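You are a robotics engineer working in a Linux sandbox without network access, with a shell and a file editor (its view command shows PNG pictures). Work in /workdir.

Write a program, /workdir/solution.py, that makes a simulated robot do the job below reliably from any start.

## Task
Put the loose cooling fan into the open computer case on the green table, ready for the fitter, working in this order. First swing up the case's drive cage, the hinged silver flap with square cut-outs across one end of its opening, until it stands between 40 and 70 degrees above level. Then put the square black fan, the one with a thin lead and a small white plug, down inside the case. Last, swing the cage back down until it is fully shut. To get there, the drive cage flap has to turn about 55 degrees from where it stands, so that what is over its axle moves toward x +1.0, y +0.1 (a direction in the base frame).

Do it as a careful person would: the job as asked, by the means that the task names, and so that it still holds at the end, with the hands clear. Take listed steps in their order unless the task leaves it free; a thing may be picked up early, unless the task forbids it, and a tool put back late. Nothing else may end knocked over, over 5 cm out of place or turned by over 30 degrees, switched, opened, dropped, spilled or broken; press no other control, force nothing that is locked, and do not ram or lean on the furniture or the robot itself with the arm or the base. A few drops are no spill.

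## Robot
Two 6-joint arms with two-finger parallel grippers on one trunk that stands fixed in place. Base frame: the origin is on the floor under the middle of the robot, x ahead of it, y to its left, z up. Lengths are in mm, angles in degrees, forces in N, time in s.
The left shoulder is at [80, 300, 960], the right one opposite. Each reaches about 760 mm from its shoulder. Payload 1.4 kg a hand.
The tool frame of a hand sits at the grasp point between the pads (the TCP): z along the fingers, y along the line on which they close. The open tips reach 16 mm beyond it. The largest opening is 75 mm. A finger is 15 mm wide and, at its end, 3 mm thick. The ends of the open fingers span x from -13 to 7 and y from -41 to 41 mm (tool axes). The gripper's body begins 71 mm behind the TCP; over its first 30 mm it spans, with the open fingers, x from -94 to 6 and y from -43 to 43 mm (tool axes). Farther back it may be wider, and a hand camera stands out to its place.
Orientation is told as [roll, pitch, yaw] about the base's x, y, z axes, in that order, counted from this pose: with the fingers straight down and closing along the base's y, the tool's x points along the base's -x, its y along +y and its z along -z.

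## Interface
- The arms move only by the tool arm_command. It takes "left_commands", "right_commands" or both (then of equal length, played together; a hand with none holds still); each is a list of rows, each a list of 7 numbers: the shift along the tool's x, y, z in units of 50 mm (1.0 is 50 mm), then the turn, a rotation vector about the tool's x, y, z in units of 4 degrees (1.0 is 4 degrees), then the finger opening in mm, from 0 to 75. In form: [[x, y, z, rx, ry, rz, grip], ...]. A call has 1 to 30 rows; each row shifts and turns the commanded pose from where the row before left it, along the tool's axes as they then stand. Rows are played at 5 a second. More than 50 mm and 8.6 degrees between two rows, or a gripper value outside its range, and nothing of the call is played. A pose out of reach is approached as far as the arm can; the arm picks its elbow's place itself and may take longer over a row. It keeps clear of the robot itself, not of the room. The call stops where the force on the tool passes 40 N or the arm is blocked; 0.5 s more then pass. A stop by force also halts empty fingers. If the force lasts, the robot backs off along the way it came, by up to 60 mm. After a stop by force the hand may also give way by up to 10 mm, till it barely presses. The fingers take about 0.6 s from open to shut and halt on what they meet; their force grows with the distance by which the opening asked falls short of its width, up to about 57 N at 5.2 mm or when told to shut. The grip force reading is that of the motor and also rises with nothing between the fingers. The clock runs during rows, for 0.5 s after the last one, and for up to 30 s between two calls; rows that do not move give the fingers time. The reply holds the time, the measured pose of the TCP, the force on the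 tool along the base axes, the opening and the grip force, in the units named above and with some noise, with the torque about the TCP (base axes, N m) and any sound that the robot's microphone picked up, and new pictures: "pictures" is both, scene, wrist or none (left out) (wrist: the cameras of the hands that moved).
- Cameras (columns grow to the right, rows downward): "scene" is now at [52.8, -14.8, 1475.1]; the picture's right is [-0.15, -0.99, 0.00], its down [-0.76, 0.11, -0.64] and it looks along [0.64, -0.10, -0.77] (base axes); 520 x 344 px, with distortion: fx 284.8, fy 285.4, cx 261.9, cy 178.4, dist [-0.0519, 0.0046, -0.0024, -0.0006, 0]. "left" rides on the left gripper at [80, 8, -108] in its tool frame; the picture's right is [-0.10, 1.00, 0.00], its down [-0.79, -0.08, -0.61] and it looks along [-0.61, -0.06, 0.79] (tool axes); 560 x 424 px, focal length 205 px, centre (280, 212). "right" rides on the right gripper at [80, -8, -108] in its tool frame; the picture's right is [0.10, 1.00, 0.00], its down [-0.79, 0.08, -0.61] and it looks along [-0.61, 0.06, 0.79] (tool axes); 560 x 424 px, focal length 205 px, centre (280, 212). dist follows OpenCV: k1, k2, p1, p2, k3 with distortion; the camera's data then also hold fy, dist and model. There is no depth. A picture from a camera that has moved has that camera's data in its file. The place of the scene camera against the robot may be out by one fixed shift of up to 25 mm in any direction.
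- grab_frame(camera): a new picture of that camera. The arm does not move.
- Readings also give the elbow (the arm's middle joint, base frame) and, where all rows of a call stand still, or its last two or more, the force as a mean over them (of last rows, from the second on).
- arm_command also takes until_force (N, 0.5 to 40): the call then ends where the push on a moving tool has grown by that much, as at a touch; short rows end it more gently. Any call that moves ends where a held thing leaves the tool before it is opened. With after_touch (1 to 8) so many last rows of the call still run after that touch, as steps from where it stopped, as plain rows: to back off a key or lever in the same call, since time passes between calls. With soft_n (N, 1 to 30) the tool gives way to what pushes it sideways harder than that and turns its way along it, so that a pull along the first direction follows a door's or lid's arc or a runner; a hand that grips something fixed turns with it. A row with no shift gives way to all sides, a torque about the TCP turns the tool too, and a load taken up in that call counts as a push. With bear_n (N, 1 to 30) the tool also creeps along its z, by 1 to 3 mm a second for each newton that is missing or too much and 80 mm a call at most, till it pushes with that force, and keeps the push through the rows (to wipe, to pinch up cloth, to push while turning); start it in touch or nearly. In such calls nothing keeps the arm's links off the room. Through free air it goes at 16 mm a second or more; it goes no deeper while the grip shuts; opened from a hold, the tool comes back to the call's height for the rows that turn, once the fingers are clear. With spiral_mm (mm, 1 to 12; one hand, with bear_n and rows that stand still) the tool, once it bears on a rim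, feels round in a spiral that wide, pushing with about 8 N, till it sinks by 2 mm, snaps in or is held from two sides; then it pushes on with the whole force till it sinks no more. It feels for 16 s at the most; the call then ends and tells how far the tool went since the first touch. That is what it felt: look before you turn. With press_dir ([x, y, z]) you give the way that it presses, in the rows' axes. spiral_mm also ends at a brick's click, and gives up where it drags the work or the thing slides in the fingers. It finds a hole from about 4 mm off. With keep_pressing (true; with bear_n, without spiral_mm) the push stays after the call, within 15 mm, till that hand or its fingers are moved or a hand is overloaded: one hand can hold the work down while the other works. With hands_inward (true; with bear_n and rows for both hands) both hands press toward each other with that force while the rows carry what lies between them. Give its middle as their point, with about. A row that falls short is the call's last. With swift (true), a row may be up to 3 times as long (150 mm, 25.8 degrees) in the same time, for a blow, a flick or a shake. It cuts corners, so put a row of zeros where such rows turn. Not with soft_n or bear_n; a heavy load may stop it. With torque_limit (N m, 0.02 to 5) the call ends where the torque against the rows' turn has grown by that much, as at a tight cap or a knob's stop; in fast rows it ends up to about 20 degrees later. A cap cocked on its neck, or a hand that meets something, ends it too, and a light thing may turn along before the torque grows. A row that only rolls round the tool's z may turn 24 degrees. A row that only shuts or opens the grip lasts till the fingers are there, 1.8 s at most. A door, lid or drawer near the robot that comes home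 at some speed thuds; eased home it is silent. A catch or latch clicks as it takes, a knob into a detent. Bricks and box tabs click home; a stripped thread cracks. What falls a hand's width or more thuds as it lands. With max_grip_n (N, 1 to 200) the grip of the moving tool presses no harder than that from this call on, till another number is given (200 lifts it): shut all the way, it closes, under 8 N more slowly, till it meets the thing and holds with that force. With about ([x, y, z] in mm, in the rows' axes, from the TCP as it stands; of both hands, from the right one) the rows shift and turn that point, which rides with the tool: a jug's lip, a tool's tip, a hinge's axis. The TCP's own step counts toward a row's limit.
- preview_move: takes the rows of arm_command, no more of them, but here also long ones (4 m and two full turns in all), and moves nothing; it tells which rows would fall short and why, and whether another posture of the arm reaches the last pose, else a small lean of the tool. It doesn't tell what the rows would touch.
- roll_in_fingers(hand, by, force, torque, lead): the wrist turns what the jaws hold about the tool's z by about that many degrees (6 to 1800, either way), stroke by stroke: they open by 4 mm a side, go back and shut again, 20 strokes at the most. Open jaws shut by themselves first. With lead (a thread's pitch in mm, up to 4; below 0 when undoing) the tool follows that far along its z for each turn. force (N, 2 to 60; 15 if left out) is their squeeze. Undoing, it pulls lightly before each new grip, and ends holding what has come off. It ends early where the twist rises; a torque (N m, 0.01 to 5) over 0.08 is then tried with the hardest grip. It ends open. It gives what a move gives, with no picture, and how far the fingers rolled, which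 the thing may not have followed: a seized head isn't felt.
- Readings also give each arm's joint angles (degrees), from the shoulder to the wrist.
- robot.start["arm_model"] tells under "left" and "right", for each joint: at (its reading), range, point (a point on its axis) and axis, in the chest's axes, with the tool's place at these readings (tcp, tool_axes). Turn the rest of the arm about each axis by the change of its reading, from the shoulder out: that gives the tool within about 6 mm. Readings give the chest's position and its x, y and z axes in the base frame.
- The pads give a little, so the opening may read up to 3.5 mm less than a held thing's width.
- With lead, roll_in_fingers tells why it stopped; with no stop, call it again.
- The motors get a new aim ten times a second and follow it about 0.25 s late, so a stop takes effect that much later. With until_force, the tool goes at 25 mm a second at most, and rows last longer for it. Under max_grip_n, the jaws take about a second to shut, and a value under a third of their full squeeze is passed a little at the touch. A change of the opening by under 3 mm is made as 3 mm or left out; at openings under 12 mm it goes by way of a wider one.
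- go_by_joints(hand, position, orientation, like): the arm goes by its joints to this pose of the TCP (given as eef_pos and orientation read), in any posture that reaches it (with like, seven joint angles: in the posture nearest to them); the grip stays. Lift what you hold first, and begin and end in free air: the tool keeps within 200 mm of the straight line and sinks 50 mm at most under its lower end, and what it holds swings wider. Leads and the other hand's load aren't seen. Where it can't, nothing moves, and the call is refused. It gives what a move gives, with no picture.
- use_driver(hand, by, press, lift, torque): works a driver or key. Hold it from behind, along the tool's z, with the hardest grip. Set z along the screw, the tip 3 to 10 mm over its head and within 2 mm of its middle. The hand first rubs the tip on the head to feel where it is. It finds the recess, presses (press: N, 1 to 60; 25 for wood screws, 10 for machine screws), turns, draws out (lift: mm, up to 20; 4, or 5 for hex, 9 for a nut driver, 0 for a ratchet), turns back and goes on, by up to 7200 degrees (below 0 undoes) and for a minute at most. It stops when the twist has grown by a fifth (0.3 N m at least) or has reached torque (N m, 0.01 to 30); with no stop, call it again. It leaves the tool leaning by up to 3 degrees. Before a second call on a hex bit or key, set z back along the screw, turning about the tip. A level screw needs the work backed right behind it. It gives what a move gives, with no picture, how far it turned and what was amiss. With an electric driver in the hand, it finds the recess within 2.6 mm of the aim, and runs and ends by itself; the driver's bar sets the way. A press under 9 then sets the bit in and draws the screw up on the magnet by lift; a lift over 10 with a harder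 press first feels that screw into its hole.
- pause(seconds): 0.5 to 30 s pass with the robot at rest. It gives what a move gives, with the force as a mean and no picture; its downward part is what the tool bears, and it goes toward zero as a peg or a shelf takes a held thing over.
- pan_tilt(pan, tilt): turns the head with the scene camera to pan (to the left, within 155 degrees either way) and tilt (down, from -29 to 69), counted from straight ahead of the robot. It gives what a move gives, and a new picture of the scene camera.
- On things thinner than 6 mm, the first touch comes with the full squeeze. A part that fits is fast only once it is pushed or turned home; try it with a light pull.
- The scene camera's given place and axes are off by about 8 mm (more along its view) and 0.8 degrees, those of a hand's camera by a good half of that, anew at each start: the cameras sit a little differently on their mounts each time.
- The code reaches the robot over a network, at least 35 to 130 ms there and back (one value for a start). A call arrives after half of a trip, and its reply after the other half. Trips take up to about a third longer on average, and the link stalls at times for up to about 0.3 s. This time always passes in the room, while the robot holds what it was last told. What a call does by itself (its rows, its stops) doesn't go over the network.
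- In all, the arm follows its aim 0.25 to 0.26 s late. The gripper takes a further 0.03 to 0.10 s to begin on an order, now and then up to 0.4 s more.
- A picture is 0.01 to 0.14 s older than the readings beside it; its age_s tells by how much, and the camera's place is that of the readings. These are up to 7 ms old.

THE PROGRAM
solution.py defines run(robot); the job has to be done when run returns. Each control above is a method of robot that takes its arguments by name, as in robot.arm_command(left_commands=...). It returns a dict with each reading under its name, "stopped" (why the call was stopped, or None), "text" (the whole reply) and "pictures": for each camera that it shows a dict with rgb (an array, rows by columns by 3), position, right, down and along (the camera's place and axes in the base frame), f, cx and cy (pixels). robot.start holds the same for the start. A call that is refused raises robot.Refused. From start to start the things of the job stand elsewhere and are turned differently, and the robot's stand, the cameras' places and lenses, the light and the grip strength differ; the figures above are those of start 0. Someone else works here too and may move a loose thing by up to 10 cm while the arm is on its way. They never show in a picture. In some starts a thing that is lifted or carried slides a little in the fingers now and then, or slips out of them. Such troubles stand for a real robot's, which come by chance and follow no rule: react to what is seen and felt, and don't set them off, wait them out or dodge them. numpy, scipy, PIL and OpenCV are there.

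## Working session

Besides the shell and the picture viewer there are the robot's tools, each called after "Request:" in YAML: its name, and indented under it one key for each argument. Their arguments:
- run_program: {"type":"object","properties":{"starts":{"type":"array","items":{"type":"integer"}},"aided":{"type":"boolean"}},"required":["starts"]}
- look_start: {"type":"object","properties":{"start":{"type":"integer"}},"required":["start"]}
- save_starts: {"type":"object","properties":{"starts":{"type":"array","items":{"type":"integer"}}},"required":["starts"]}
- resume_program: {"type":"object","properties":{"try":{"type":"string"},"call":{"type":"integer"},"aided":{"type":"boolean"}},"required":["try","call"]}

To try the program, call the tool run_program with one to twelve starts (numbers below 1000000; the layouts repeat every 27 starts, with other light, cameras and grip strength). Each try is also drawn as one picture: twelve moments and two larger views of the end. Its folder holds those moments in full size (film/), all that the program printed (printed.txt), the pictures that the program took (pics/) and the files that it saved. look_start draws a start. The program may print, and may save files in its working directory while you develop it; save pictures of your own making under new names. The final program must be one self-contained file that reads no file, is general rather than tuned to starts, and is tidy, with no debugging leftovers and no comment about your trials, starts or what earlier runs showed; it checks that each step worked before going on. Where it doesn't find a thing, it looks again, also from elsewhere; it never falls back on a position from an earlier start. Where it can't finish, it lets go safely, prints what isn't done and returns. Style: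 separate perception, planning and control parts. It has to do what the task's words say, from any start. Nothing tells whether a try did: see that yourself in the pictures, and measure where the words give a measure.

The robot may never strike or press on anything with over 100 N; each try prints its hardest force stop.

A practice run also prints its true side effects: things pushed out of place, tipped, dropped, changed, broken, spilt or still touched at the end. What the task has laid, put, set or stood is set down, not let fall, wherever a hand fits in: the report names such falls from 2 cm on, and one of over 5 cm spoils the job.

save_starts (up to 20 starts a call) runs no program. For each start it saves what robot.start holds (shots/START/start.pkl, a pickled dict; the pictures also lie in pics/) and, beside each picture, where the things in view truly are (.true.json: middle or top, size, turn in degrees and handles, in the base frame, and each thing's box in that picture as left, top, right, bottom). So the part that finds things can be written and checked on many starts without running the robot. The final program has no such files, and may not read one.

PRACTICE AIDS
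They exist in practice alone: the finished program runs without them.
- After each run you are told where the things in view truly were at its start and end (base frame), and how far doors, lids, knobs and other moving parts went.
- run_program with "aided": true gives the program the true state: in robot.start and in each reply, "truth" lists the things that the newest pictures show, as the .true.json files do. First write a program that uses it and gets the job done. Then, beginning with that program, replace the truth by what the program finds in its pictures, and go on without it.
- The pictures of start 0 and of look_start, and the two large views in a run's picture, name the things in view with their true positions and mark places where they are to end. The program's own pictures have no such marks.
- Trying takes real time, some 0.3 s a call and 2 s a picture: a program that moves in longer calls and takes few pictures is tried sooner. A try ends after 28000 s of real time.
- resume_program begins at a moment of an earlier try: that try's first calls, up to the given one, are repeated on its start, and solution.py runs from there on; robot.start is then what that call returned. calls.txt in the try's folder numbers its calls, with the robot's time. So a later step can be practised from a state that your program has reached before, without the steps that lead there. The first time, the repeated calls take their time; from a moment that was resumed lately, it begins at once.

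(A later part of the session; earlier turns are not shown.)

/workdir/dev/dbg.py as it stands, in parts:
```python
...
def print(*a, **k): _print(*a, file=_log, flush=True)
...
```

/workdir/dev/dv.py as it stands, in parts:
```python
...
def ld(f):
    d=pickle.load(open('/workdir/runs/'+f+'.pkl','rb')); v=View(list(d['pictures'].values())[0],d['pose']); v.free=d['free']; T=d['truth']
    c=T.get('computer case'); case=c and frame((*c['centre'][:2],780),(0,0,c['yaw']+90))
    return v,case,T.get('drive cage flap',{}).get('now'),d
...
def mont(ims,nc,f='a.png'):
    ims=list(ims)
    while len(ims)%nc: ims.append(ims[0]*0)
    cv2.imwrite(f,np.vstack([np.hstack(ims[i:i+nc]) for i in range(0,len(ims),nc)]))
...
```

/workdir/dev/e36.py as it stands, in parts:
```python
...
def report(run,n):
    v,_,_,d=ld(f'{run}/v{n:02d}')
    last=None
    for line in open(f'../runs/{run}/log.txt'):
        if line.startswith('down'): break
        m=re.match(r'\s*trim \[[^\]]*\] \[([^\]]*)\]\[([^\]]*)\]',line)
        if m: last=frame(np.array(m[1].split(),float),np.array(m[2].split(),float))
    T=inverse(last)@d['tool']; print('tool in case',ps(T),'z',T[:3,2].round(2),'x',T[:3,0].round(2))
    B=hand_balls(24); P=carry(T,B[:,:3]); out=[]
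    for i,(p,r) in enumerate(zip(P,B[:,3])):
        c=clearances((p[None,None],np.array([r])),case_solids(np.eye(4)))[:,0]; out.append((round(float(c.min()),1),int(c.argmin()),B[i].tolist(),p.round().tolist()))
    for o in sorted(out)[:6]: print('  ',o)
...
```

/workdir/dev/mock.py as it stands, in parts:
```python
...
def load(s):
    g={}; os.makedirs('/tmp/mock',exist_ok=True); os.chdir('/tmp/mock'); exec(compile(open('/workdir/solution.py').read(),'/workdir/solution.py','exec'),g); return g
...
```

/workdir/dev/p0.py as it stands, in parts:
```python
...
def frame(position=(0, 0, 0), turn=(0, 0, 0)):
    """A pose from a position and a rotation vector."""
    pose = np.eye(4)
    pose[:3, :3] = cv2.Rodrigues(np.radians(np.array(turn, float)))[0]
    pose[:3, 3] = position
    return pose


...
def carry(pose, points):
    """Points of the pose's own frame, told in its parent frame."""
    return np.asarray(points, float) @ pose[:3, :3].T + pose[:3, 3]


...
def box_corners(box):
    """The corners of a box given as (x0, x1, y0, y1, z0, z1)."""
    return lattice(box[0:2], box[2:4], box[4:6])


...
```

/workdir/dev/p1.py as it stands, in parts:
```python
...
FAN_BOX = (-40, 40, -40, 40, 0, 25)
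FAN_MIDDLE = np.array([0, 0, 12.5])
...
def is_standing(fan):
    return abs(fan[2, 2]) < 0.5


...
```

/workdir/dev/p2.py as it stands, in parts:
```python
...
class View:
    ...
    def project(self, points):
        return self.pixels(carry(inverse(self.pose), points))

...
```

```bash
cd /workdir/runs/035_start14; cat log.txt | cut -c1-190; cat calls.txt | sed -n '1,400p' | awk 'NR>60' | cut -c1-150 | head -70
```

```text
calib left 0.81 [ 4.8 -4.3 -4.4]
calib left 0.93 [ 4.6 -4.4 -4.3]
calib right 0.78 [-3.6  2.4  4.2]
calib right 0.94 [-3.7  2.3  4.5]
scene 1 0.86 [664.7  30.8 763.5][-0.1  0.5 -0.3]
  case fit 2 0.76 159
     trim [-2.3  1.6  1.6] [642.7  36.3 770.4][-0.  -0.  -0.3]
flap 0 0.78 true -0.0
  case fit 3 0.73 245
     trim [-1.7  1.   1.4] [644.2  35.7 770.7][-0.  -0.  -0.3]
   drive -17.1 [ 1.8 -4.3  4.1][1.  0.  0.3]
   drive -15.6 [ 0.7  1.3 -0.1][ 0.2 -0.3  0. ]
   drive -15.7 [ 1.9 10.  -5.9][-0.8 -0.2 -0.1]
   drive -12.3 [ 0.7 13.  -7.4][-1.3 -0.1  0. ]
   drive -5.5 [-0.1  9.4 -6.2][-0.9  0.1  0. ]
   drive -4.0 [ 0.4 15.6 -9.3][-1.5 -0.  -0.4]
   drive -3.1 [ -0.3  23.4 -12.5][-2.9 -0.1 -0.6]
   drive -2.0 [  0.6  31.6 -13.7][-4.2 -0.  -0.8]
   drive -1.7 [ -0.6  40.8 -16.6][-5.7 -0.  -0.8]
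   drive 0.2 [ -1.3  46.9 -18.6][-7.2 -0.2 -1. ]
   drive 4.3 [  0.5  49.4 -17.7][-7.8 -0.6 -1.6]
   drive 9.5 [  0.5  49.4 -16.7][-8.1 -0.6 -1.7]
   drive 18.4 [ -0.1  42.9 -14.1][-6.6 -0.4 -1.3]
   drive 20.8 [  0.8  47.7 -16.1][-7.  -0.4 -1.5]
   drive 23.4 [  1.2  51.9 -17.8][-7.5 -0.3 -1.7]
   drive 26.4 [  2.5  55.5 -18.4][-7.9 -0.2 -2. ]
   drive 33.4 [  1.9  51.8 -16.4][-7.3 -0.2 -1.6]
   drive 38.8 [  1.5  50.  -13. ][-7.3 -0.1 -1.6]
   drive 52.2 [ 2.9 27.7 -3.5][-4.5  0.2 -0.8]
   drive 64.1 [ 0.6 -1.8  3.5][-0.4  0.1  0.2]
  case fit 4 0.72 177
     trim [-2.2  1.6  1.7] [642.7  36.  770. ][-0.  -0.  -0.3]
flap 51.0 0.83 true 51.4
holds 42 (0, 20, 0):8 (0, 26, 0):9 (0, 32, 0):12
scene 5 0.82 [664.8  30.5 765.3][-0.3  0.3 -0.2]
   spot [ 488 -226] 1.0
   spot [ 724 -602] 0.89
   spot [ 472 -750] 0.67
   spot [ 488 -222] 0.95
   spot [ 624 -550] 0.64
   spot [ 732 -418] 0.41
  fan fit 6 0.89 211 [ 488.4 -220.   772.7][  4.6   0.3 113.9]
   true [494.0, -224.0, 792.0] y27.0 t0 z[ 0. 25.] plug [520.0, -354.0, 782.0]
standing 68 270 0 5 0 [  0. -60.   0.]
  fan fit 7 0.79 192 [ 491.4 -222.   780.3][ 1.4  3.2 23.4] [ 1.6 -2.6  7.8][-1.1  0.5 -0.6] true [494.0, -224.0, 792.0] y27.0 t0 z[ 0. 25.] plug [520.0, -354.0, 782.0]
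  fan fit 8 0.75 185 [ 492.7 -222.7  780.8][ 1.3  3.3 23.4] [ 0.8 -1.2  0.6][-0.1  0.1 -0. ] true [494.0, -224.0, 792.0] y27.0 t0 z[ 0. 25.] plug [520.0, -354.0, 782.0]
pinched 1.4 [ 1.7  3.1 -0.2] [ -2.5  -1.5 -18.5]
   roll 116.7 [-1.7  1.6 -3.2] 1.4 true [488.0, -282.0, 808.0] y15.0 t1 z[15. 41.] plug [520.0, -355.0, 784.0]
   roll 117.5 8 [-0.9  0.5  1.1] [ 2.5 -2.1  7.1] 1.4 true [490.0, -283.0, 804.0] y14.0 t0 z[12. 37.] plug [518.0, -356.0, 786.0]
   roll 118.5 13 [1.3 0.2 5.2] [ 1.2 -2.2  1.9] 1.4 true [492.0, -283.0, 803.0] y14.0 t1 z[10. 37.] plug [517.0, -358.0, 786.0]
  TEXT 128.8 right hand out of reach, approached as far as the arm can: row 2 (row 2: joint 4 at its end (1 is at the shoulder); short by 13.0 mm and 0.0 degrees)
  TEXT 128.8 right hand out of reach, approached as far as the arm can: row 2 (row 2: joint 4 at its end (1 is at the shoulder); short by 13.0 mm and 0.0 degrees)
STOPPED right None [1.9, -0.3, 0.5]
out true [492.0, -284.0, 792.0] y14.0 t0 z[ 0. 25.] plug [516.0, -357.0, 785.0]
scene 10 0.81 [664.9  30.4 765.2][-0.3  0.3 -0.3]
   spot [ 488 -282] 1.0
   spot [ 724 -602] 0.88
   spot [ 476 -750] 0.69
   spot [ 488 -282] 0.97
   spot [ 652 -562] 0.76
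   spot [ 396 -186] 0.43
  fan fit 11 0.88 216 [ 485.  -280.2  775.6][  3.6   1.3 100.3]
   true [492.0, -284.0, 792.0] y14.0 t0 z[ 0. 25.] plug [516.0, -357.0, 785.0]
standing 10 90 180 5 90 [ 20.   0. -30.]
  fan fit 12 0.9 199 [ 484.4 -283.8  778.9][  -4.8    0.5 -169.8] [1.4 3.4 3.4][ 1.1 -0.3 -0.2] true [492.0, -284.0, 792.0] y14.0 t0 z[ 0. 25.] plug [516.0, -357.0, 785.0]
  fan fit 13 0.91 190 [ 485.7 -284.9  778.9][  -4.7    0.5 -170. ] [-1.1  1.3  0.1][-0.   0.1 -0.1] true [492.0, -284.0, 792.0] y14.0 t0 z[ 0. 25.] plug [516.0, -357.0, 785.0]
pinched 1.4 [ 3.5 -3.  -0.2] [ -2.4   1.5 -16.7]
   roll 174.9 [1.5 0.9 7.8] 1.4 true [498.0, -285.0, 832.0] y-24.0 t82 z[ 6. 97.] plug [516.0, -356.0, 785.0]
   roll 176.1 8 [ 1.  -1.   5.5] [-2.6  0.1 -8.3] 1.4 true [498.0, -282.0, 827.0] y-24.0 t87 z[ 3. 91.] plug [517.0, -355.0, 784.0]
  TEXT 180.4 right hand out of reach, approached as far as the arm can: row 2 (row 2: joint 5 at its end (1 is at the shoulder); short by 6.0 mm and 1.0 degrees)
  TEXT 180.4 right hand out of reach, approached as far as the arm can: row 2 (row 2: joint 5 at its end (1 is at the shoulder); short by 6.0 mm and 1.0 degrees)
STOPPED right None [-0.5, -2.1, 2.7]
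  fan fit 14 0.79 240 [ 511.  -274.1  817.3][ -19.1 -111.6  107.1] [-3.9 18.   4. ][-0.4 -0.5 -3.9] true [503.0, -287.0, 823.0] y-24.0 t90 z[ 0. 86.] plug [514.0, -356.0, 784.0]
hold (0, 20, 0) [ 8.  9. 12. 14. 14. 15.]
clasped 23.8 [-1.3  0.1  1.6][-0.1  0.4  0.1]
way up 2096
   carry 201.4 [-128. -322.   53.] err [ -7.   0. -13.] lag 6 w 23.8 
   carry 203.4 [ -94. -320.  108.] err [-5.  3.  3.] lag 10 w 23.8 
   carry 204.8 [ -79. -320.  149.] err [-5.  2.  5.] lag 14 w 23.8 
   carry 206.2 [ -77. -320.  185.] err [-2.  2.  2.] lag 17 w 23.8 
   carry 207.6 [ -79. -320.  224.] err [-5.  2.  1.] lag 22 w 23.8 
   carry 209.0 [ -80. -320.  266.] err [-5.  2.  3.] lag 27 w 23.8 
   carry 210.4 [ -78. -321.  301.] err [-4.  1. -1.] lag 32 w 23.8 
   carry 211.8 [ -81. -321.  347.] err [-7.  1.  5.] lag 39 w 23.8 
   carry 213.1 [ -77. -321.  381.] err [-3.  1.  0.] lag 42 w 23.8 
   carry 214.5 [ -79. -320.  421.] err [-4.  2.  1.] lag 47 w 23.8 HELD
out true [506.0, -291.0, 823.0] y-24.0 t90 z[ 1. 86.]
  case fit 17 0.69 189
     trim [-2.   1.3  1.6] [642.6  36.1 769.3][ 0.   0.  -0.3]
flap 51.0 0.83 true 51.4
change 0.13
scene 18 0.82 [665.   30.6 765.1][-0.3  0.3 -0.2]
   spot [ 724 -602] 0.9
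   spot [ 796 -750] 0.64
   spot [ 532 -750] 0.51
   spot [ 700 -570] 0.78
   spot [ 808 -454] 0.35
  fan fit 19 0.5 216 [ 715.8 -597.5  767.5][ 9.8  3.6 81.9]
  fan fit 19 0.33 216 [ 809.5 -436.1  783.1][  3.1   5.5 159.8]
  fan fit 19 0.53 216 [ 724.3 -601.3  762. ][ 8.2  6.8 83.3]
   spot [ 652 -566] 0.55
  fan fit 19 0.34 216 [ 708.4 -583.4  823.7][-79.5 -67.3  57.7]
  fan fit 19 0.37 240 [ 741.4 -599.   797.7][-74.7 -74.8  61. ]
   true [506.0, -291.0, 823.0] y-24.0 t90 z[ 1. 86.]
   spot [ 700 -582] 0.69
   spot [ 668 -750] 0.52
  fan fit 20 0.59 192 [ 715.9 -608.7  771.2][ 8.   4.1 84. ]
   true [506.0, -291.0, 823.0] y-24.0 t90 z[ 1. 86.]
standing 1000
Not done: put the fan into the case; shut the drive cage. Reason: the fan lies where the hand can't take it.
out true [506.0, -291.0, 823.0] y-24.0 t90 z[ 1. 86.]
61 114.3 s arm_command
62 116.7 s arm_command
63 117.5 s arm_command
64 118.5 s arm_command
65 119.2 s arm_command
66 121.0 s arm_command
67 122.1 s arm_command
68 123.3 s arm_command
69 125.2 s arm_command
70 126.0 s arm_command
71 127.8 s arm_command
72 128.8 s arm_command
73 129.6 s arm_command
74 132.0 s arm_command
75 133.1 s pan_tilt
76 139.2 s arm_command
77 140.0 s arm_command
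78 151.0 s arm_command
79 151.8 s arm_command
80 152.5 s arm_command
81 153.3 s arm_command
82 154.1 s arm_command
83 154.8 s arm_command
84 157.3 s arm_command
85 158.0 s arm_command
86 158.8 s arm_command
87 159.6 s arm_command
88 160.4 s arm_command
89 163.0 s arm_command
90 163.8 s arm_command
91 164.6 s arm_command
92 165.3 s arm_command
93 166.1 s arm_command
94 167.7 s arm_command
95 169.5 s arm_command
96 174.9 s arm_command
97 176.1 s arm_command
98 176.9 s arm_command
99 178.6 s arm_command
100 179.4 s arm_command
101 180.4 s arm_command
102 186.6 s arm_command
103 187.4 s arm_command
104 190.8 s arm_command
105 192.6 s arm_command
106 193.7 s arm_command
107 194.9 s arm_command
108 195.9 s arm_command
109 197.3 s arm_command
110 199.1 s arm_command
111 199.9 s arm_command
112 201.4 s arm_command
113 203.4 s arm_command
114 204.8 s arm_command
115 206.2 s arm_command
116 207.6 s arm_command
117 209.0 s arm_command
118 210.4 s arm_command
119 211.8 s arm_command
120 213.1 s arm_command
121 214.5 s arm_command
122 216.1 s arm_command
123 217.5 s arm_command
124 219.0 s arm_command
125 220.4 s arm_command
126 222.1 s arm_command
127 223.7 s arm_command
128 225.0 s arm_command
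129 226.7 s arm_command
130 228.5 s arm_command
```

```bash
cd /workdir/runs/035_start14; awk '$1==1{printf "%6.1f s%d w%4.1f aim %6.1f %6.1f %6.1f %6.1f %6.1f %6.1f | d %5.1f %5.1f %5.1f %5.1f %5.1f %5.1f | F %s %s %s\n",$2,$3,$4,$5,$6,$7,$8,$9,$10,$5-$11,$6-$12,$7-$13,$8-$14,$9-$15,$10-$16,$17,$18,$19}' joints.txt | head -90
```

```text
   8.8 s0 w74.9 aim   -0.3   25.2   55.6  100.0   -0.4   -0.2 | d  -0.0  -0.2  -0.5   0.4   0.0  -0.0 | F -2.9 -0.1 -2.2
   9.5 s0 w74.9 aim   -0.3   25.2   55.6  100.0   -0.4   -0.2 | d  -0.1  -0.1  -0.6   0.5  -0.0  -0.1 | F -0.6 -0.2 -1.1
  12.0 s0 w74.9 aim  -27.2   12.6   71.3   86.1    0.4   -2.2 | d  -0.1  -0.3  -0.1   0.1   0.2  -0.2 | F 8.4 -3.3 2.8
  12.8 s0 w74.9 aim  -27.2   12.6   71.3   86.1    0.4   -2.2 | d  -0.1  -0.2  -0.3   0.1   0.2  -0.2 | F 3.8 -1.4 2.0
  84.8 s0 w74.9 aim    5.1   17.6   86.7   50.8    3.0   -6.4 | d   0.3   0.9  -0.3  -0.0  -0.0   0.0 | F -3.1 -1.7 -0.5
  85.5 s0 w74.9 aim    5.1   17.6   86.7   50.8    3.0   -6.4 | d   0.4   0.9  -0.2  -0.1  -0.1   0.1 | F -0.4 -0.1 0.5
  96.1 s0 w40.0 aim    5.8   53.4   40.2   84.9    3.8  -18.0 | d   0.2   0.4  -0.5   0.3   0.3  -0.2 | F -3.7 -0.9 -0.1
  96.9 s0 w40.0 aim    6.0   54.1   41.4   83.1    4.1  -18.2 | d   0.2   0.7   0.1  -0.1   0.3  -0.1 | F -7.5 -1.0 1.2
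  97.7 s0 w40.0 aim    6.0   54.3   42.0   82.7    4.1  -18.1 | d   0.1   0.6   0.2  -0.1   0.3  -0.2 | F -2.3 -0.8 1.2
  98.5 s0 w40.0 aim    6.0   54.3   42.0   82.7    4.1  -18.1 | d   0.1   0.6   0.2  -0.1   0.3  -0.2 | F -1.7 -1.0 1.3
 101.0 s0 w40.0 aim    6.1   55.7   42.1   81.4    2.9  -17.5 | d   0.1   1.0  -0.1   0.1  -0.1   0.1 | F -1.8 -1.5 0.7
 101.8 s0 w40.0 aim    6.1   56.1   41.9   81.6    2.5  -17.2 | d   0.1   0.5   0.0  -0.1  -0.3   0.3 | F -8.0 -2.3 0.4
 102.5 s0 w40.0 aim    6.1   55.5   42.0   81.4    2.2  -16.9 | d   0.1   0.1   0.0  -0.1  -0.4   0.2 | F -6.0 -1.2 -0.7
 103.3 s0 w40.0 aim    6.2   55.1   42.0   81.3    2.1  -17.1 | d   0.1  -0.3   0.1   0.1  -0.3   0.0 | F 1.6 -0.9 0.4
 104.1 s0 w40.0 aim    6.2   55.1   42.0   81.3    2.1  -17.1 | d   0.1  -0.3   0.0   0.1  -0.3   0.0 | F 2.5 -0.2 1.0
 107.3 s0 w20.2 aim    6.2   55.1   42.0   81.3    2.1  -17.1 | d   0.1  -0.2  -0.0   0.1  -0.1   0.1 | F 2.6 0.4 0.2
 108.1 s0 w20.2 aim    6.1   55.5   41.7   81.2    2.3  -17.2 | d   0.1  -0.0  -0.1  -0.2   0.0  -0.1 | F -11.0 -1.8 -0.6
 108.9 s0 w20.2 aim    6.1   55.9   42.3   80.1    2.4  -17.4 | d  -0.0   0.5   0.1  -0.1   0.1  -0.1 | F 2.4 0.3 1.1
 109.8 s0 w20.2 aim    6.0   56.6   42.8   79.7    2.6  -17.4 | d   0.0   0.8  -0.4   0.3   0.2  -0.1 | F -10.8 -1.0 0.2
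 110.5 s0 w20.2 aim    6.0   57.1   42.7   79.5    2.6  -17.4 | d   0.1   1.1  -0.5   0.1   0.3  -0.1 | F 1.5 0.5 1.4
 112.5 s0 w20.2 aim    6.1   58.4   44.5   76.4    2.7  -17.4 | d   0.1   1.9   0.9  -1.5   0.3  -0.1 | F 3.4 0.4 6.1
 114.3 s0 w 1.4 aim    6.1   58.4   44.5   76.4    2.7  -17.4 | d  -0.0   2.0   0.6  -1.4  -0.2  -0.4 | F 2.4 -0.4 6.6
 116.7 s0 w 1.4 aim   -2.5   52.0   46.5   79.4    2.7  -12.2 | d  -0.2  -0.8  -0.5   0.6  -0.1   0.3 | F 2.4 0.4 -0.9
 117.5 s0 w 1.4 aim   -2.7   51.7   47.9   77.5    2.7  -11.9 | d  -0.2  -0.8  -0.3   0.1  -0.1   0.3 | F 6.1 1.1 -1.5
 118.5 s0 w 1.4 aim   -2.7   52.0   48.7   76.1    2.6  -11.9 | d  -0.2  -0.5   0.5  -0.6  -0.2   0.3 | F 1.1 1.0 -1.3
 119.2 s0 w 1.4 aim   -2.4   52.6   48.2   76.7    2.8  -12.2 | d  -0.1   0.0  -0.5   0.5  -0.0   0.0 | F 0.5 0.0 -0.1
 121.0 s0 w20.5 aim   -2.4   52.6   48.2   76.7    2.8  -12.2 | d  -0.1  -0.1  -0.3   0.2   0.0   0.0 | F -1.8 0.8 0.4
 122.1 s0 w20.5 aim   -2.4   52.0   46.6   79.0    2.8  -12.2 | d  -0.1  -0.8  -0.4   0.2   0.0   0.0 | F -6.4 -0.4 -2.2
 123.3 s0 w20.5 aim   -2.5   50.6   43.5   82.6    2.8  -12.3 | d  -0.1  -1.1  -0.2  -0.2   0.0  -0.0 | F -0.2 -0.4 -2.5
 125.2 s0 w20.5 aim   -2.5   54.1   18.4  103.8    2.8  -12.3 | d  -0.2   0.7  -3.1   1.9  -0.1  -0.2 | F 5.7 -0.3 -0.4
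 126.0 s0 w20.5 aim   -2.4   53.5   21.5  101.9    2.8  -12.2 | d  -0.1   0.2  -0.5   0.3   0.0   0.0 | F 4.5 -1.1 0.5
 127.8 s0 w45.4 aim   -2.4   53.5   21.5  101.9    2.8  -12.2 | d  -0.1  -0.2   0.1  -0.2   0.1  -0.0 | F -0.7 -0.5 -1.0
 128.8 s0 w45.4 aim   -2.5   57.3  -35.1  119.8    2.8  -12.4 | d  -0.3   3.9 -56.9  18.0   0.0  -0.2 | F 1.9 -0.3 0.5
 129.6 s0 w45.4 aim   -2.2   53.4   21.8  101.9    2.8  -12.2 | d  -0.0  -0.1   0.2  -0.1   0.0  -0.0 | F 1.9 0.4 -0.4
 132.0 s0 w74.9 aim  -27.2   12.6   71.3   86.1    0.4   -2.2 | d  -0.1  -0.0   0.1  -0.3  -0.1   0.3 | F 6.1 -2.8 2.0
 139.2 s0 w74.9 aim    2.4   31.8   66.5   67.1    0.1   -0.5 | d   0.3   1.0  -0.9  -0.1  -0.3   0.3 | F 1.6 -1.6 0.7
 140.0 s0 w74.9 aim    2.4   31.8   66.5   67.1    0.1   -0.5 | d   0.3   1.0  -1.0   0.2  -0.3   0.3 | F -2.2 -0.7 -0.8
 151.0 s0 w40.0 aim    7.4   45.9   52.3   79.8    1.8   -2.8 | d   0.2   1.0  -0.7   0.2   0.3  -0.2 | F 0.0 -0.6 0.7
 151.8 s0 w40.0 aim    7.6   47.3   53.0   78.1    2.0   -3.0 | d   0.2   1.5  -0.6   0.4   0.2  -0.2 | F -2.3 -1.2 2.5
 152.5 s0 w40.0 aim    7.6   47.8   53.2   78.1    2.0   -3.0 | d   0.3   1.1  -0.4   0.3   0.1  -0.1 | F 0.4 0.5 1.0
 153.3 s0 w40.0 aim    7.6   47.4   53.4   78.1    1.9   -3.0 | d   0.4   0.7  -0.2   0.2  -0.0  -0.1 | F -1.1 -0.4 1.3
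 154.1 s0 w40.0 aim    7.7   47.1   53.6   78.0    1.8   -2.9 | d   0.3   0.5  -0.7   0.5  -0.1  -0.0 | F 7.2 0.6 1.2
 154.8 s0 w40.0 aim    7.7   47.1   53.6   78.0    1.8   -2.9 | d   0.3   0.5  -0.7   0.6  -0.1  -0.0 | F 4.1 -0.3 0.6
 157.3 s0 w40.0 aim    7.7   47.9   55.2   75.4    0.6   -2.7 | d   0.2   1.3  -0.1  -0.2  -0.3   0.1 | F 0.8 -0.8 2.0
 158.0 s0 w40.0 aim    7.6   48.7   55.9   74.7    0.4   -2.6 | d   0.2   1.1  -0.4  -0.1  -0.1   0.2 | F 4.7 0.7 0.9
 158.8 s0 w40.0 aim    7.6   48.5   55.6   74.7    0.6   -2.5 | d   0.1   0.8  -0.6  -0.0   0.1   0.2 | F -2.9 -0.7 -0.1
 159.6 s0 w40.0 aim    7.5   48.2   55.4   74.8    0.8   -2.5 | d   0.1   0.4  -0.8   0.4   0.0  -0.1 | F -3.2 -0.9 -0.3
 160.4 s0 w40.0 aim    7.5   48.2   55.4   74.8    0.8   -2.5 | d   0.1   0.5  -0.8   0.4   0.0  -0.1 | F -0.1 -1.0 -0.2
 163.0 s0 w20.2 aim    7.5   48.2   55.4   74.8    0.8   -2.5 | d  -0.0   0.4  -0.7   0.2   0.1  -0.0 | F -2.1 0.1 -0.5
 163.8 s0 w20.2 aim    7.2   48.4   55.4   74.3    0.8   -2.7 | d  -0.1   0.6  -0.8  -0.1  -0.0  -0.2 | F -5.3 0.0 0.4
 164.6 s0 w20.2 aim    7.2   48.9   55.8   73.2    0.7   -2.9 | d  -0.1   1.1  -0.3  -0.2  -0.0  -0.4 | F 0.6 1.0 1.1
 165.3 s0 w20.2 aim    7.1   49.5   56.6   72.6    0.7   -3.0 | d  -0.2   1.5  -0.8   0.4  -0.0  -0.1 | F 5.1 1.4 1.4
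 166.1 s0 w20.2 aim    7.0   50.1   56.4   72.7    0.7   -2.8 | d  -0.2   1.2  -0.9   0.3  -0.1   0.0 | F -5.3 -0.4 -0.1
 167.7 s0 w19.8 aim    7.0   51.1   57.9   69.6    0.6   -2.6 | d  -0.2   1.9   0.6  -1.9  -0.2   0.2 | F -3.3 0.6 5.8
 169.5 s0 w 1.4 aim    7.0   51.1   57.9   69.6    0.6   -2.6 | d   0.0   2.0   0.5  -1.3   0.5   0.1 | F 0.4 0.4 5.3
 174.9 s0 w 1.4 aim  -24.2   58.5   95.7  -63.9   84.4   90.3 | d  -0.2   0.4  -0.4   1.2   0.8  -0.5 | F 2.0 -1.3 -1.9
 176.1 s0 w 1.4 aim  -24.3   61.4   94.2  -63.9   85.3   89.6 | d  -0.1   1.3  -0.4  -0.2   0.7  -1.1 | F -3.0 1.8 5.9
 176.9 s0 w 1.4 aim  -24.3   60.0   94.7  -63.6   84.6   90.7 | d  -0.1   0.0  -0.1   0.1   0.5  -1.8 | F -0.5 -0.5 1.8
 178.6 s0 w20.2 aim  -24.3   60.0   94.7  -63.6   84.6   90.7 | d   0.0   0.0  -0.1   0.1   0.2  -2.6 | F 0.4 0.0 3.0
 179.4 s0 w20.2 aim  -25.9   59.9   94.9  -63.2   86.2   90.2 | d  -0.2  -0.2  -0.3  -0.7   0.4  -3.9 | F -1.0 -0.5 3.9
 180.4 s0 w20.2 aim  -28.4   59.6   94.8  -63.7   88.8   88.6 | d  -0.9   0.3  -0.9  -5.4   1.4  -1.9 | F -0.5 -2.1 2.7
 186.6 s0 w74.9 aim   -7.2   24.1   76.9   63.7   -5.5   19.6 | d  -0.8   7.5 -10.9  10.7   2.3  -0.3 | F -6.3 -0.1 -2.8
 187.4 s0 w74.9 aim   -7.2   24.1   76.9   63.7   -5.5   19.6 | d  -0.9   7.3 -10.7  10.6   2.4  -0.3 | F -4.3 0.0 -1.2
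 190.8 s0 w74.9 aim   -7.2   23.2   71.3   70.2   -5.5   19.6 | d  -1.0   7.5 -12.6  11.2   2.4  -0.4 | F -0.7 -1.0 -2.8
 192.6 s0 w74.9 aim    0.2   48.3   33.9   92.4   -2.3   27.1 | d  -1.5  12.2 -19.3  13.8   4.1  -1.1 | F -8.3 -0.6 -3.7
 193.7 s0 w74.9 aim    0.1   48.9   39.9   86.7   -1.4   26.9 | d  -1.4  10.5 -15.5  12.4   3.9  -0.9 | F -0.2 -0.4 1.6
 194.9 s0 w74.9 aim   -0.2   49.5   47.0   79.6   -1.5   27.0 | d  -1.3   8.6 -12.5  11.4   3.5  -0.6 | F -0.3 0.8 1.4
 195.9 s0 w74.9 aim   -0.3   50.3   50.6   75.4   -1.8   27.0 | d  -1.1   7.6 -10.9  10.5   3.2  -0.6 | F -5.9 0.5 1.9
 197.3 s0 w45.0 aim   -0.3   50.3   50.6   75.4   -1.8   27.0 | d  -1.1   7.7 -11.3  10.9   3.2  -0.5 | F 0.0 0.7 1.8
 199.1 s0 w23.8 aim   -0.3   50.3   50.6   75.4   -1.8   27.0 | d  -1.1   7.7 -11.3  10.8   3.2  -0.5 | F -1.5 1.2 1.1
 199.9 s0 w23.8 aim   -0.3   50.3   50.6   75.4   -1.8   27.0 | d  -1.1   7.7 -11.3  10.8   3.2  -0.5 | F -1.2 1.4 1.6
 201.4 s0 w23.8 aim   -0.4   47.1   51.6   72.6   -1.6   26.9 | d  -1.2   6.1 -11.5  10.1   3.3  -0.5 | F 3.6 0.5 -1.2
 203.4 s0 w23.8 aim   -0.5   46.8   40.4   76.5   -1.3   26.9 | d  -1.6   8.7 -16.0  12.4   3.6  -0.3 | F -1.3 0.2 -2.7
 204.8 s0 w23.8 aim   -1.1   39.1   47.1   67.9   -0.6   27.1 | d  -1.9   9.0 -15.6  11.6   3.9  -0.0 | F 7.6 0.5 1.0
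 206.2 s0 w23.8 aim   -1.6   28.6   59.3   56.2    0.1   27.5 | d  -2.1   8.0 -13.4  10.2   3.9   0.4 | F 7.2 0.9 2.2
 207.6 s0 w23.8 aim   -2.0   19.2   69.4   45.3    0.4   28.1 | d  -2.4   8.0 -13.3  10.0   3.9   1.1 | F 6.1 1.1 1.4
 209.0 s0 w23.8 aim   -2.4   12.0   76.3   35.5    0.6   29.0 | d  -2.6   8.3 -13.1   9.5   3.6   1.6 | F 3.0 1.4 1.1
 210.4 s0 w23.8 aim   -2.4   13.9   65.7   44.2   -0.1   29.4 | d  -2.7  10.2 -16.0  10.9   3.5   1.9 | F -2.5 -0.2 -4.4
 211.8 s0 w23.8 aim   -2.5   18.1   50.6   55.6   -0.3   29.6 | d  -2.9  13.5 -19.9  12.3   3.7   1.7 | F -4.1 0.2 -4.4
 213.1 s0 w23.8 aim   -2.6   26.5   29.1   69.3   -0.2   29.4 | d  -3.3  17.7 -27.8  16.1   4.4   1.4 | F -4.6 -0.5 -4.3
 214.5 s0 w23.8 aim   -2.9   38.3  -28.8   86.8    0.5   29.1 | d  -3.6  23.6 -67.8  21.1   5.0   0.9 | F -6.0 -0.4 -7.2
 216.1 s0 w23.8 aim   -3.3   29.3   24.9   70.6    1.1   28.7 | d  -3.6  17.2 -28.0  15.2   5.2   0.7 | F 4.7 0.9 3.2
 217.5 s0 w23.8 aim   -3.5   19.5   49.5   54.6    1.5   28.5 | d  -3.4  12.0 -18.2  10.6   4.9   1.0 | F 3.7 -0.4 0.6
 219.0 s0 w23.8 aim   -3.3   15.5   64.3   43.6    1.2   28.7 | d  -3.0   9.9 -14.9   9.5   4.3   1.3 | F 4.3 1.1 2.4
 220.4 s0 w23.8 aim   -2.9   13.9   75.3   34.3    0.7   29.0 | d  -2.5   8.2 -12.5   9.0   3.8   1.6 | F 4.3 0.4 1.8
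 222.1 s0 w23.8 aim   -2.2   20.9   69.0   43.8   -0.5   28.9 | d  -2.0   9.3 -13.9  10.5   3.5   1.2 | F -8.3 -0.4 -4.4
 223.7 s0 w23.8 aim   -1.4   31.2   58.0   55.9   -1.2   28.6 | d  -1.7   9.7 -15.0  11.7   3.4   0.8 | F -8.4 -1.2 -4.2
 225.0 s0 w23.8 aim   -1.1   42.4   44.6   68.4   -1.5   28.2 | d  -1.4  10.1 -16.1  12.3   3.4   0.4 | F -7.1 -1.1 -3.7
 226.7 s0 w23.8 aim   -0.7   50.8   36.8   77.8   -1.6   27.8 | d  -1.0  10.5 -17.0  13.1   3.3   0.1 | F -12.5 0.6 -3.7
 228.5 s0 w23.8 aim   -0.3   48.6   49.3   72.9   -1.7   27.5 | d  -0.9   7.5 -11.3  10.5   3.5  -0.3 | F -3.5 -0.2 -0.8
```

```bash
cd /workdir/runs; grep -h -A1 "^  fan fit" 02[5-9]*/log.txt 03*/log.txt | grep "^  fan fit" | grep -v true | cut -c1-90 | awk '{print $4, $5, $6,$7,$8,$9,$10,$11,$12,$13}' | sort | awk '{printf "%s | ", $0; if (NR%2==0) print ""}' | cut -c1-150; cat /workdir/dev/dv.py; ls /workdir/shots | tr '\n' ' '; cat /workdir/dev/e37.py
```

```text
0.17 151 [527. -79.2 766.2][-0.5 -0.2 30.8] 294   | 0.28 192 [ 586.4 -246.7 786. ][-1. -0.1 47.9]  | 
0.28 192 [ 627. -379. 764.][ 1. 1.5 112.9]  | 0.29 192 [ 440.1 -222.5 763.9][ 0.1 -0.6 -20.7] 198 | 
0.3 192 [ 600.6 -228.2 754.5][ 1.9 -2.2 137.9]  | 0.3 192 [ 611.6 -385.6 785.4][-1.2 0.7 22.8]   | 
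0.33 192 [ 719.5 -531.2 860.4][ -30.8 -117.3 110.9]  | 0.33 216 [ 809.5 -436.1 783.1][ 3.1 5.5 159.8]  | 
0.34 174 [ 737.7 -526.8 845.8][-66.7 -64.6 71.2]   | 0.34 191 [ 790.1 -548.2 818.2][-49.9 -92.3 89.8]   | 
0.34 192 [ 795.4 -569.1 817.4][-83.9 -51.9 51.3]   | 0.34 192 [ 796.1 -572.6 817.5][-78.6 -61.6 58.5]   | 
0.34 216 [ 708.4 -583.4 823.7][-79.5 -67.3 57.7]   | 0.36 181 [ 732.8 -554.1 845.9][-67.8 -73.5 70.3]   | 
0.36 192 [ 805.7 -736.3 775.5][-0.2 -2. 85.5]   | 0.36 192 [ 842.2 -577.9 818. ][-78.1 -75.9 62.7]  | 
0.37 168 [ 732.5 -531. 848.7][-71.7 -68.3 64.8]   | 0.37 184 [ 735.2 -553.6 845.2][-67.1 -74.9 70.5]   | 
0.37 192 [ 662.7 -365.3 728.4][ -1.6 0.9 113.1]  | 0.37 240 [ 741.4 -599. 797.7][-74.7 -74.8 61. ]  | 
0.38 192 [ 824.6 -559.6 804.2][-78.1 -77.7 63.9]   | 0.38 192 [ 839.1 -566.1 809.5][-72.6 -74.5 65.7]   | 
0.39 192 [ 798.8 -564.6 819.7][-72.4 -79.2 66.8]   | 0.39 192 [ 848.5 -567.9 804.7][-69.2 -68. 68.1]   | 
0.39 199 [ 792.4 -476.8 848.6][-75.4 -53.7 51.1]   | 0.4 182 [ 776.9 -501.7 771.4][-0.6 1.4 86.3]   | 
0.4 192 [ 802.9 -565. 817.9][-76.8 -69.4 64.8]   | 0.4 192 [ 839.5 -560.5 797.3][-74.6 -71.6 66.7]   | 
0.4 199 [ 788.5 -475.4 850.8][-75.9 -53.6 50.9]   | 0.41 157 [ 430.9 -136.9 771.2][ 1.6 -1.2 -1.9] 204 | 
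0.41 169 [ 778.5 -502.4 857.9][-69.5 -74.6 69.2]   | 0.41 181 [ 769.8 -505.5 773.2][-1.8 3. 89.2]   | 
0.41 189 [ 773.5 -507.3 856. ][-75.8 -63.4 57.6]  | 0.41 192 [ 846.6 -570. 795.9][-81.5 -65.3 62.2]   | 
0.41 192 [ 874.5 -583.9 806.1][-73. -73.3 66.2]   | 0.43 165 [ 742.3 -557.5 853.1][-71.5 -75.3 66.9]   | 
0.45 192 [ 749.5 -511.2 779.3][ 2.3 1. 92.8]  | 0.46 192 [ 762.1 -548. 780.6][ 4.5 0.9 117.9]  | 
0.5 192 [ 749.3 -571.7 780.8][-0.7 -0.3 89.2]   | 0.5 192 [ 755.2 -573.1 778.9][-0.9 -1.1 89.8]   | 
0.5 216 [ 715.8 -597.5 767.5][ 9.8 3.6 81.9]  | 0.53 216 [ 724.3 -601.3 762. ][ 8.2 6.8 83.3] | 
0.54 192 [ 779.1 -565.9 770.8][-2.1 -3.2 92. ]  | 0.54 192 [ 779.3 -566. 770.7][-2. -3.4 92.4]   | 
0.55 192 [ 763.6 -567. 775.8][-0.9 -0.7 88.9]   | 0.55 192 [ 764.1 -567.1 775.6][-1.1 -0.6 88.5]   | 
0.55 192 [ 764.3 -565.3 776.6][-1.2 -0.3 88.4]   | 0.56 192 [ 784.6 -567.1 784.9][-0.1 0.3 86.7]   | 
0.57 192 [ 777.8 -566.5 774.9][ 1.6 3.6 86.6]  | 0.57 192 [ 784.4 -565.5 784.7][ 0.9 -0.3 0. ] | 
0.57 192 [ 785.8 -565.8 784.4][ 0.8 -0.4 0. ] | 0.57 192 [ 789.2 -569.1 782.5][-7.2 -4.7 84.4]   | 
0.57 192 [ 797.3 -570. 783.6][-2.8 -2.1 87.8]   | 0.57 192 [ 799.4 -568.6 780. ][-1. -0.8 87. ] | 
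0.59 192 [ 715.9 -608.7 771.2][ 8. 4.1 84. ] | 0.63 192 [ 669.1 -274.4 779.4][ -0.3 2. 134.4]  | 
0.64 192 [ 669.5 -274.5 778.9][ -1.7 -0.3 -45.6]  | 0.64 192 [ 830.7 -597.6 769.6][-1.4 7.4 -7.6] 242  | 
0.65 192 [ 622. -359.7 816.2][ -6.6 -124.7 124.3]  | 0.65 192 [ 632.8 -227.2 775.9][-1.5 -0.5 90.5]   | 
0.66 192 [ 607.2 -367.3 778.8][ 0.2 1.8 130. ] | 0.66 192 [ 645.9 -368.7 779. ][ -0.3 1.5 126.9] | 
0.67 216 [564.4 -47. 769.8][ 1.9 -0. 117.7]   | 0.68 216 [564.7 -46.9 769.5][ 2.4 -0.2 117.9]   | 
0.69 192 [ 583.3 -237.4 824.9][ -5. -127.1 123.8]  | 0.72 172 [ 483.3 -243.1 783.1][0. 5.3 6.4] 207  | 
0.72 192 [ 542.3 -211.8 783. ][-1. -1.7 69.9]  | 0.74 192 [ 542.2 -211.5 782.6][ 0.6 -1.8 -20.1] 237 | 
0.74 192 [ 542.4 -211.5 782.4][ 1.1 -1.5 -19.7]  | 0.74 240 [ 603.8 -202.9 787.2][-3.4 -2.7 90.8]   | 
0.76 240 [ 602.4 -201.7 786.6][-3.4 -2.9 90. ]  | 0.77 162 [ 469. -231.1 778.2][ 0.8 6.4 66.2] 212 | 
0.77 233 [ 566.8 -171.9 773.2][-0.8 0.4 30. ]  | 0.78 187 [ 457. -159.1 779.3][ 4.6 3. 23.7] 191 | 
0.78 216 [ 566.1 -231.9 777. ][ -1.3 2.2 104.2] | 0.78 240 [ 649.8 -184. 769.8][ 3.7 1. 119.8]  | 
0.79 192 [ 481.2 -238.4 770.3][ -5.9 4. -33.1] 173 | 0.79 231 [ 581.1 -102.5 768.3][ 1.2 3.7 130. ] | 
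0.8 167 [ 450.4 -162.3 778.8][ -0.2 2.8 -64.5] 210 | 0.8 171 [ 458.1 -224.2 781.3][ -0.5 5.8 -44.3] 215 | 
0.8 172 [ 456.2 -155.2 780.9][ 4.4 2.7 19.6] 206 | 0.8 192 [ 542.5 -220.6 787.3][ 0.6 -2.2 61.2] 192 | 
0.8 192 [ 574.1 -299.2 769.4][-1.3 4.7 -2.9] 168  | 0.81 178 [ 444.4 -163.3 779.1][ 0. 3. -61.7] 182 | 
0.81 189 [ 485. -234.3 772.2][ -6.5 4.6 -66.5] 190 | 0.81 190 [ 477.7 -234.8 777.8][-0.6 6.6 -2.7] 184  | 
0.81 192 [ 455.7 -226.1 780.6][ -0.6 6.6 -23.6] 198 | 0.82 163 [ 472.1 -230.1 780.2][-0. 7.4 7.7] 213  | 
0.82 176 [ 449.9 -162.8 776.9][ 1.2 2.4 28.4] 181 | 0.82 176 [ 535.3 -214. 783.4][ 2.3 -1.1 -70.6] 213 | 
0.82 237 [584.1 12.2 787.3][ -3.5 -1.1 122.6]   | 0.83 170 [ 470.5 -231.5 776.1][ 0.3 6.9 67.9] 202 | 
0.83 192 [561.3 -49.2 776.7][ -0.6 2.7 -61.9] 239  | 0.83 216 [ 559. -286.2 779.4][-1.1 0.4 97.6]   | 
0.83 240 [ 557.3 -287.3 782.5][-1. -1.6 88.2]   | 0.83 240 [ 666.9 -183.5 769.2][ 3.7 1.1 122.5]  | 
0.84 182 [ 446.5 -162.5 781.7][ 1.8 2.3 23.6] 199 | 0.84 185 [ 446. -164.3 780.6][ -0.4 2.5 -61.7] 240 | 
0.84 185 [ 472.8 -241.6 775.9][-2.7 6.7 8.1] 194  | 0.84 192 [ 447.2 -159.8 782.1][ -0.1 3.5 -65.9] 194 | 
0.84 192 [ 575.2 -289.1 771.7][ -1.5 4.4 -24.6] 181 | 0.84 215 [ 558.4 -226.6 778.6][ 0.1 -1.4 119.5]  | 
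0.85 161 [ 447.8 -153.6 785.8][ 2.8 -0.8 25.1] 217 | 0.85 185 [ 435.2 -149.5 776.7][ -0.6 2.8 -71.9] 202 | 
0.85 192 [ 432.6 -154.9 779.4][ -0.1 3.1 -64.1] 216 | 0.85 192 [ 436. -144.4 779.9][ -0. 3.1 -60.4] 232 | 
0.85 192 [ 530.8 -209.2 785.3][ 0.6 -2.4 45.2] 199 | 0.85 240 [ 638. -115.6 786.6][ -3.5 -2.9 156.4]  | 
0.85 240 [ 638.1 -116.2 787. ][-0.4 -3.4 66.3]  | 0.86 192 [ 577.3 -298.4 772.8][-0.3 3.8 9.9] 244  | 
0.86 240 [ 583.9 -156.5 773.4][ 1.4 3.3 143. ] | 0.86 240 [ 597.9 -165.4 775. ][ 1.6 3.1 142. | 
0.87 192 [ 577.1 -298.5 772.7][-0.2 3.9 9.9] 244  | 0.87 240 [ 585. -117.1 778.1][ -1.8 -2.3 -179.8]  | 
0.87 240 [ 675.8 -172.1 774.9][ 1.7 0.3 124.2]  | 0.88 216 [ 485. -280.2 775.6][ 3.6 1.3 100.3]  | 
0.89 211 [ 488.4 -220. 772.7][ 4.6 0.3 113.9]  | 0.91 192 [ 619.4 -167.4 790.1][-0.8 -3.6 33.1] 251  | 
from lib import *
DEBUG=False
load_parts(['p0.py','p1.py','p2.py','p3.py','p4.py','p5.py'],globals())
np.set_printoptions(suppress=True,precision=1,linewidth=200)
def ld(f):
    d=pickle.load(open('/workdir/runs/'+f+'.pkl','rb')); v=View(list(d['pictures'].values())[0],d['pose']); v.free=d['free']; T=d['truth']
    c=T.get('computer case'); case=c and frame((*c['centre'][:2],780),(0,0,c['yaw']+90))
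    return v,case,T.get('drive cage flap',{}).get('now'),d
def draw(v,wire,pose,k=2,im=None):
    if im is None: im=cv2.resize(v.rgb[:,:,::-1],None,fx=k,fy=k,interpolation=cv2.INTER_CUBIC)
    px,_=v.outline(wire,pose); n,fo,st,sh=find_edges(v,wire,pose,2)
    for p,s,f_,h in zip(px,st,fo,sh):
        if h: cv2.circle(im,tuple(np.round((p+0.5)*k-0.5).astype(int)),1 if k<2 else 2,(0,255,0) if s>0.5 and abs(f_)<1.2 else (0,0,255),-1)
    return im
def mont(ims,nc,f='a.png'):
    ims=list(ims)
    while len(ims)%nc: ims.append(ims[0]*0)
    cv2.imwrite(f,np.vstack([np.hstack(ims[i:i+nc]) for i in range(0,len(ims),nc)]))
def ps(P): return f"{P[:3, 3].round(1)}{rotation_vector(P).round(1)}"
0 1 10 11 12 13 14 15 16 17 18 19 2 20 21 22 23 24 25 26 3 4 5 6 7 8 9 from e14 import *
import e14
K=layout(0)[2]; e14.DEBUG=True
for x,y,yaw in [(522,309,5),(550,303,-7),(534,305,-4),(685,132,0),(676,145,-1),(681,169,-3),(657,42,8),(635,32,0),(700,170,0),(720,150,0),(735,170,0),(700,200,-8),(560,340,8),(600,250,0)]:
    C=frame((x,y,780),(0,0,yaw)); t=time.time(); print(x,y,yaw,end=' '); cl=plan_holds(K,C,57)
    if cl:
        g=cl[0].grasp; P,c=plan_placement(K,C,57,g,cl[0].yaw); B=inverse(C)@P@inverse(g); wi,ci=way_in(K,C,57,cl[0],CARRY_HEIGHT)
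        print('     ',round(c),'mid',carry(B,FAN_MIDDLE).round(),'foot',carry(B,box_corners(FAN_BOX))[:,2].min().round(),rotation_vector(B@inverse(STANDING)).round(),'in',round(ci),'clear',clearances(K.balls(np.array(wi),loaded_balls(g)),case_solids(C,57)).min().round(),round(time.time()-t))
```

```bash
cd /workdir; python3 - <<'E'
import json,glob,numpy as np
for s in sorted(map(int,[d.split('/')[-1] for d in glob.glob('shots/*')])):
    if s>26: continue
    T={}
    for f in glob.glob(f'shots/{s}/pics/*.true.json'):
        j=json.load(open(f)); L=j if isinstance(j,list) else j.get('things',j)
        for t in L: T[t['name']]=t
    if s==0: print(list(T))
    def c(n): return [int(x) for x in T[n]['centre'][:2]] if n in T else None
    print(s,'case',c('computer case'),'fan',c('case fan'),{n[:9]:c(n) for n in T if n not in('computer case','case fan','fan plug','fan rotor','drive cage flap') and 'centre' in T[n] and T[n]['centre'][1]<-150 and T[n]['centre'][2]<830 and T[n]['centre'][2]>770 and T[n]['centre'][0]<900})
E
```

```text
['drive cage flap', 'case fan', 'computer case', 'kitchen scale tare button', 'power supply fan rotor', 'fan rotor', 'fan plug', 'fan lead', 'card slot cover', 'kitchen scale', 'processor fan rotor', 'pass stamp', 'low-profile memory module', 'top blue drawer cabinet drawer']
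0 case [657, 42] fan [552, -289] {'fan lead': [591, -271], 'pass stam': [780, -280]}
1 case [656, 99] fan [535, -217] {'fan lead': [528, -287], 'dust brus': [777, -410], 'pass stam': [780, -230]}
2 case [522, 309] fan [564, -46] {'dust brus': [677, -210], 'graphics ': [692, -342]}
3 case [685, 82] fan [597, -178] {'fan lead': [591, -209], 'dust brus': [777, -410], 'pass stam': [780, -230]}
4 case [645, 125] fan [611, -174] {'fan lead': [593, -229], 'pass stam': [730, -230], 'dust brus': [727, -410], 'graphics ': [742, -542]}
5 case [685, 82] fan [664, -275] {'fan lead': [577, -252], 'dust brus': [777, -410], 'pass stam': [780, -230]}
6 case [550, 303] fan [579, 2] {'dust brus': [677, -210], 'graphics ': [692, -342]}
7 case [685, 82] fan [565, -172] {'fan lead': [514, -234], 'dust brus': [777, -410], 'pass stam': [780, -230]}
8 case [678, 35] fan [556, -230] {'fan lead': [614, -270], 'pass stam': [780, -280]}
9 case [635, 82] fan [583, -299] {'fan lead': [538, -329], 'pass stam': [730, -230], 'dust brus': [727, -410], 'graphics ': [742, -542]}
10 case [685, 82] fan [562, -203] {'fan lead': [540, -212], 'dust brus': [777, -410], 'pass stam': [780, -230]}
11 case [685, 82] fan [667, -295] {'fan lead': [621, -233], 'dust brus': [777, -410], 'pass stam': [780, -230]}
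12 case [654, 133] fan [670, -184] {'fan lead': [562, -193], 'dust brus': [777, -360], 'pass stam': [780, -180], 'graphics ': [792, -492]}
13 case [628, 153] fan [600, -128] {'dust brus': [777, -310], 'graphics ': [792, -442]}
14 case [635, 32] fan [494, -224] {'fan lead': [511, -306], 'pass stam': [730, -280]}
15 case [635, 82] fan [490, -212] {'fan lead': [551, -233], 'pass stam': [730, -230], 'dust brus': [727, -410], 'graphics ': [742, -542]}
16 case [645, 146] fan [518, -163] {'fan lead': [510, -179], 'dust brus': [777, -360], 'pass stam': [780, -180], 'graphics ': [792, -492]}
17 case [534, 305] fan [586, -117] {'dust brus': [677, -210], 'graphics ': [692, -342]}
18 case [685, 132] fan [676, -173] {'fan lead': [564, -187], 'dust brus': [777, -360], 'pass stam': [780, -180], 'graphics ': [792, -492]}
19 case [676, 145] fan [600, -161] {'fan lead': [594, -227], 'dust brus': [777, -360], 'pass stam': [780, -180], 'graphics ': [792, -492]}
20 case [685, 82] fan [681, -243] {'fan lead': [592, -258], 'dust brus': [777, -410], 'pass stam': [780, -230]}
21 case [649, 68] fan [631, -270] {'fan lead': [603, -271], 'pass stam': [780, -280], 'dust brus': [777, -460]}
22 case [668, 71] fan [526, -285] {'fan lead': [605, -306], 'pass stam': [780, -280], 'dust brus': [777, -460]}
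23 case [667, 115] fan [677, -320] {'fan lead': [623, -242], 'dust brus': [777, -410], 'pass stam': [780, -230]}
24 case [681, 169] fan [630, -125] {'fan lead': [677, -204], 'dust brus': [827, -360]}
25 case [635, 82] fan [539, -208] {'fan lead': [582, -229], 'pass stam': [730, -230], 'dust brus': [727, -410], 'graphics ': [742, -542]}
26 case [635, 132] fan [589, -122] {'fan lead': [589, -199], 'dust brus': [727, -360], 'pass stam': [730, -180], 'graphics ': [742, -492]}
```

```bash
cd /workdir/dev; cat > e38.py <<'E'
from dv import *
import re,glob,os
rows=[]
for lg in sorted(glob.glob('/workdir/runs/02[5-9]*/log.txt')+glob.glob('/workdir/runs/03*/log.txt')):
    run=lg.split('/')[-2]
    for l in open(lg):
        m=re.match(r'  fan fit (\d+) ([\d.]+) (\d+) \[(.*?)\]\[(.*?)\]\s*$',l)
        if m and float(m[2])>=0.5:
            rows.append((run,int(m[1]),float(m[2]),frame(np.array(m[4].split(),float),np.array(m[5].split(),float))))
def surround(view, fan):
    def mask(grow):
        m=np.zeros(view.free.shape,np.uint8)
        pts=box_corners(FAN_BOX)+grow*np.sign(box_corners(FAN_BOX)-FAN_MIDDLE)
        cv2.fillConvexPoly(m,cv2.convexHull(np.round(view.project(carry(fan,pts))).astype(np.int32)),1); return m>0
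    ring=mask(16)&~mask(5)&(view.free>0)
    r,g,b=np.moveaxis(cv2.blur(view.rgb,(3,3)).astype(np.float32),-1,0)
    gr=(g>1.15*r+3)&(np.abs(b-g)<0.25*g)
    return gr[ring].mean(),ring
ims=[]
for run,n,sh,P in rows:
    try: v,case,fl,d=ld(f'{run}/v{n:02d}')
    except Exception as e: continue
    f=d['truth'].get('case fan'); 
    err=np.linalg.norm(carry(P,FAN_MIDDLE)[:2]-f['centre'][:2]) if f else -1
    s,ring=surround(v,P)
    print(run,n,sh,'S' if is_standing(P) else 'L','err',round(err),'surround',round(s,2), 'tilt',round(np.degrees(np.arccos(abs(P[2,2])))))
    if (err>40 and sh>0.565) or (0<err<40 and s<0.7):
        im=(255*(v.rgb[:,:,::-1]/255.)**0.6).astype(np.uint8); im[ring]=im[ring]*0.7+(0,0,70); cv2.putText(im,f'{run} {n} {sh} {s:.2f}',(5,20),0,0.6,(0,255,255),2); ims.append(im)
mont(ims[:9],3)
E
python3 e38.py | awk '{printf "%-62s", $0; if (NR%2==0) print ""}'
```

```text
Traceback (most recent call last):
  File "/workdir/dev/e38.py", line 9, in <module>
    rows.append((run,int(m[1]),float(m[2]),frame(np.array(m[4].split(),float),np.array(m[5].split(),float))))
                                                                              ~~~~~~~~^^^^^^^^^^^^^^^^^^^^
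ValueError: could not convert string to float: '-19.1]'
```

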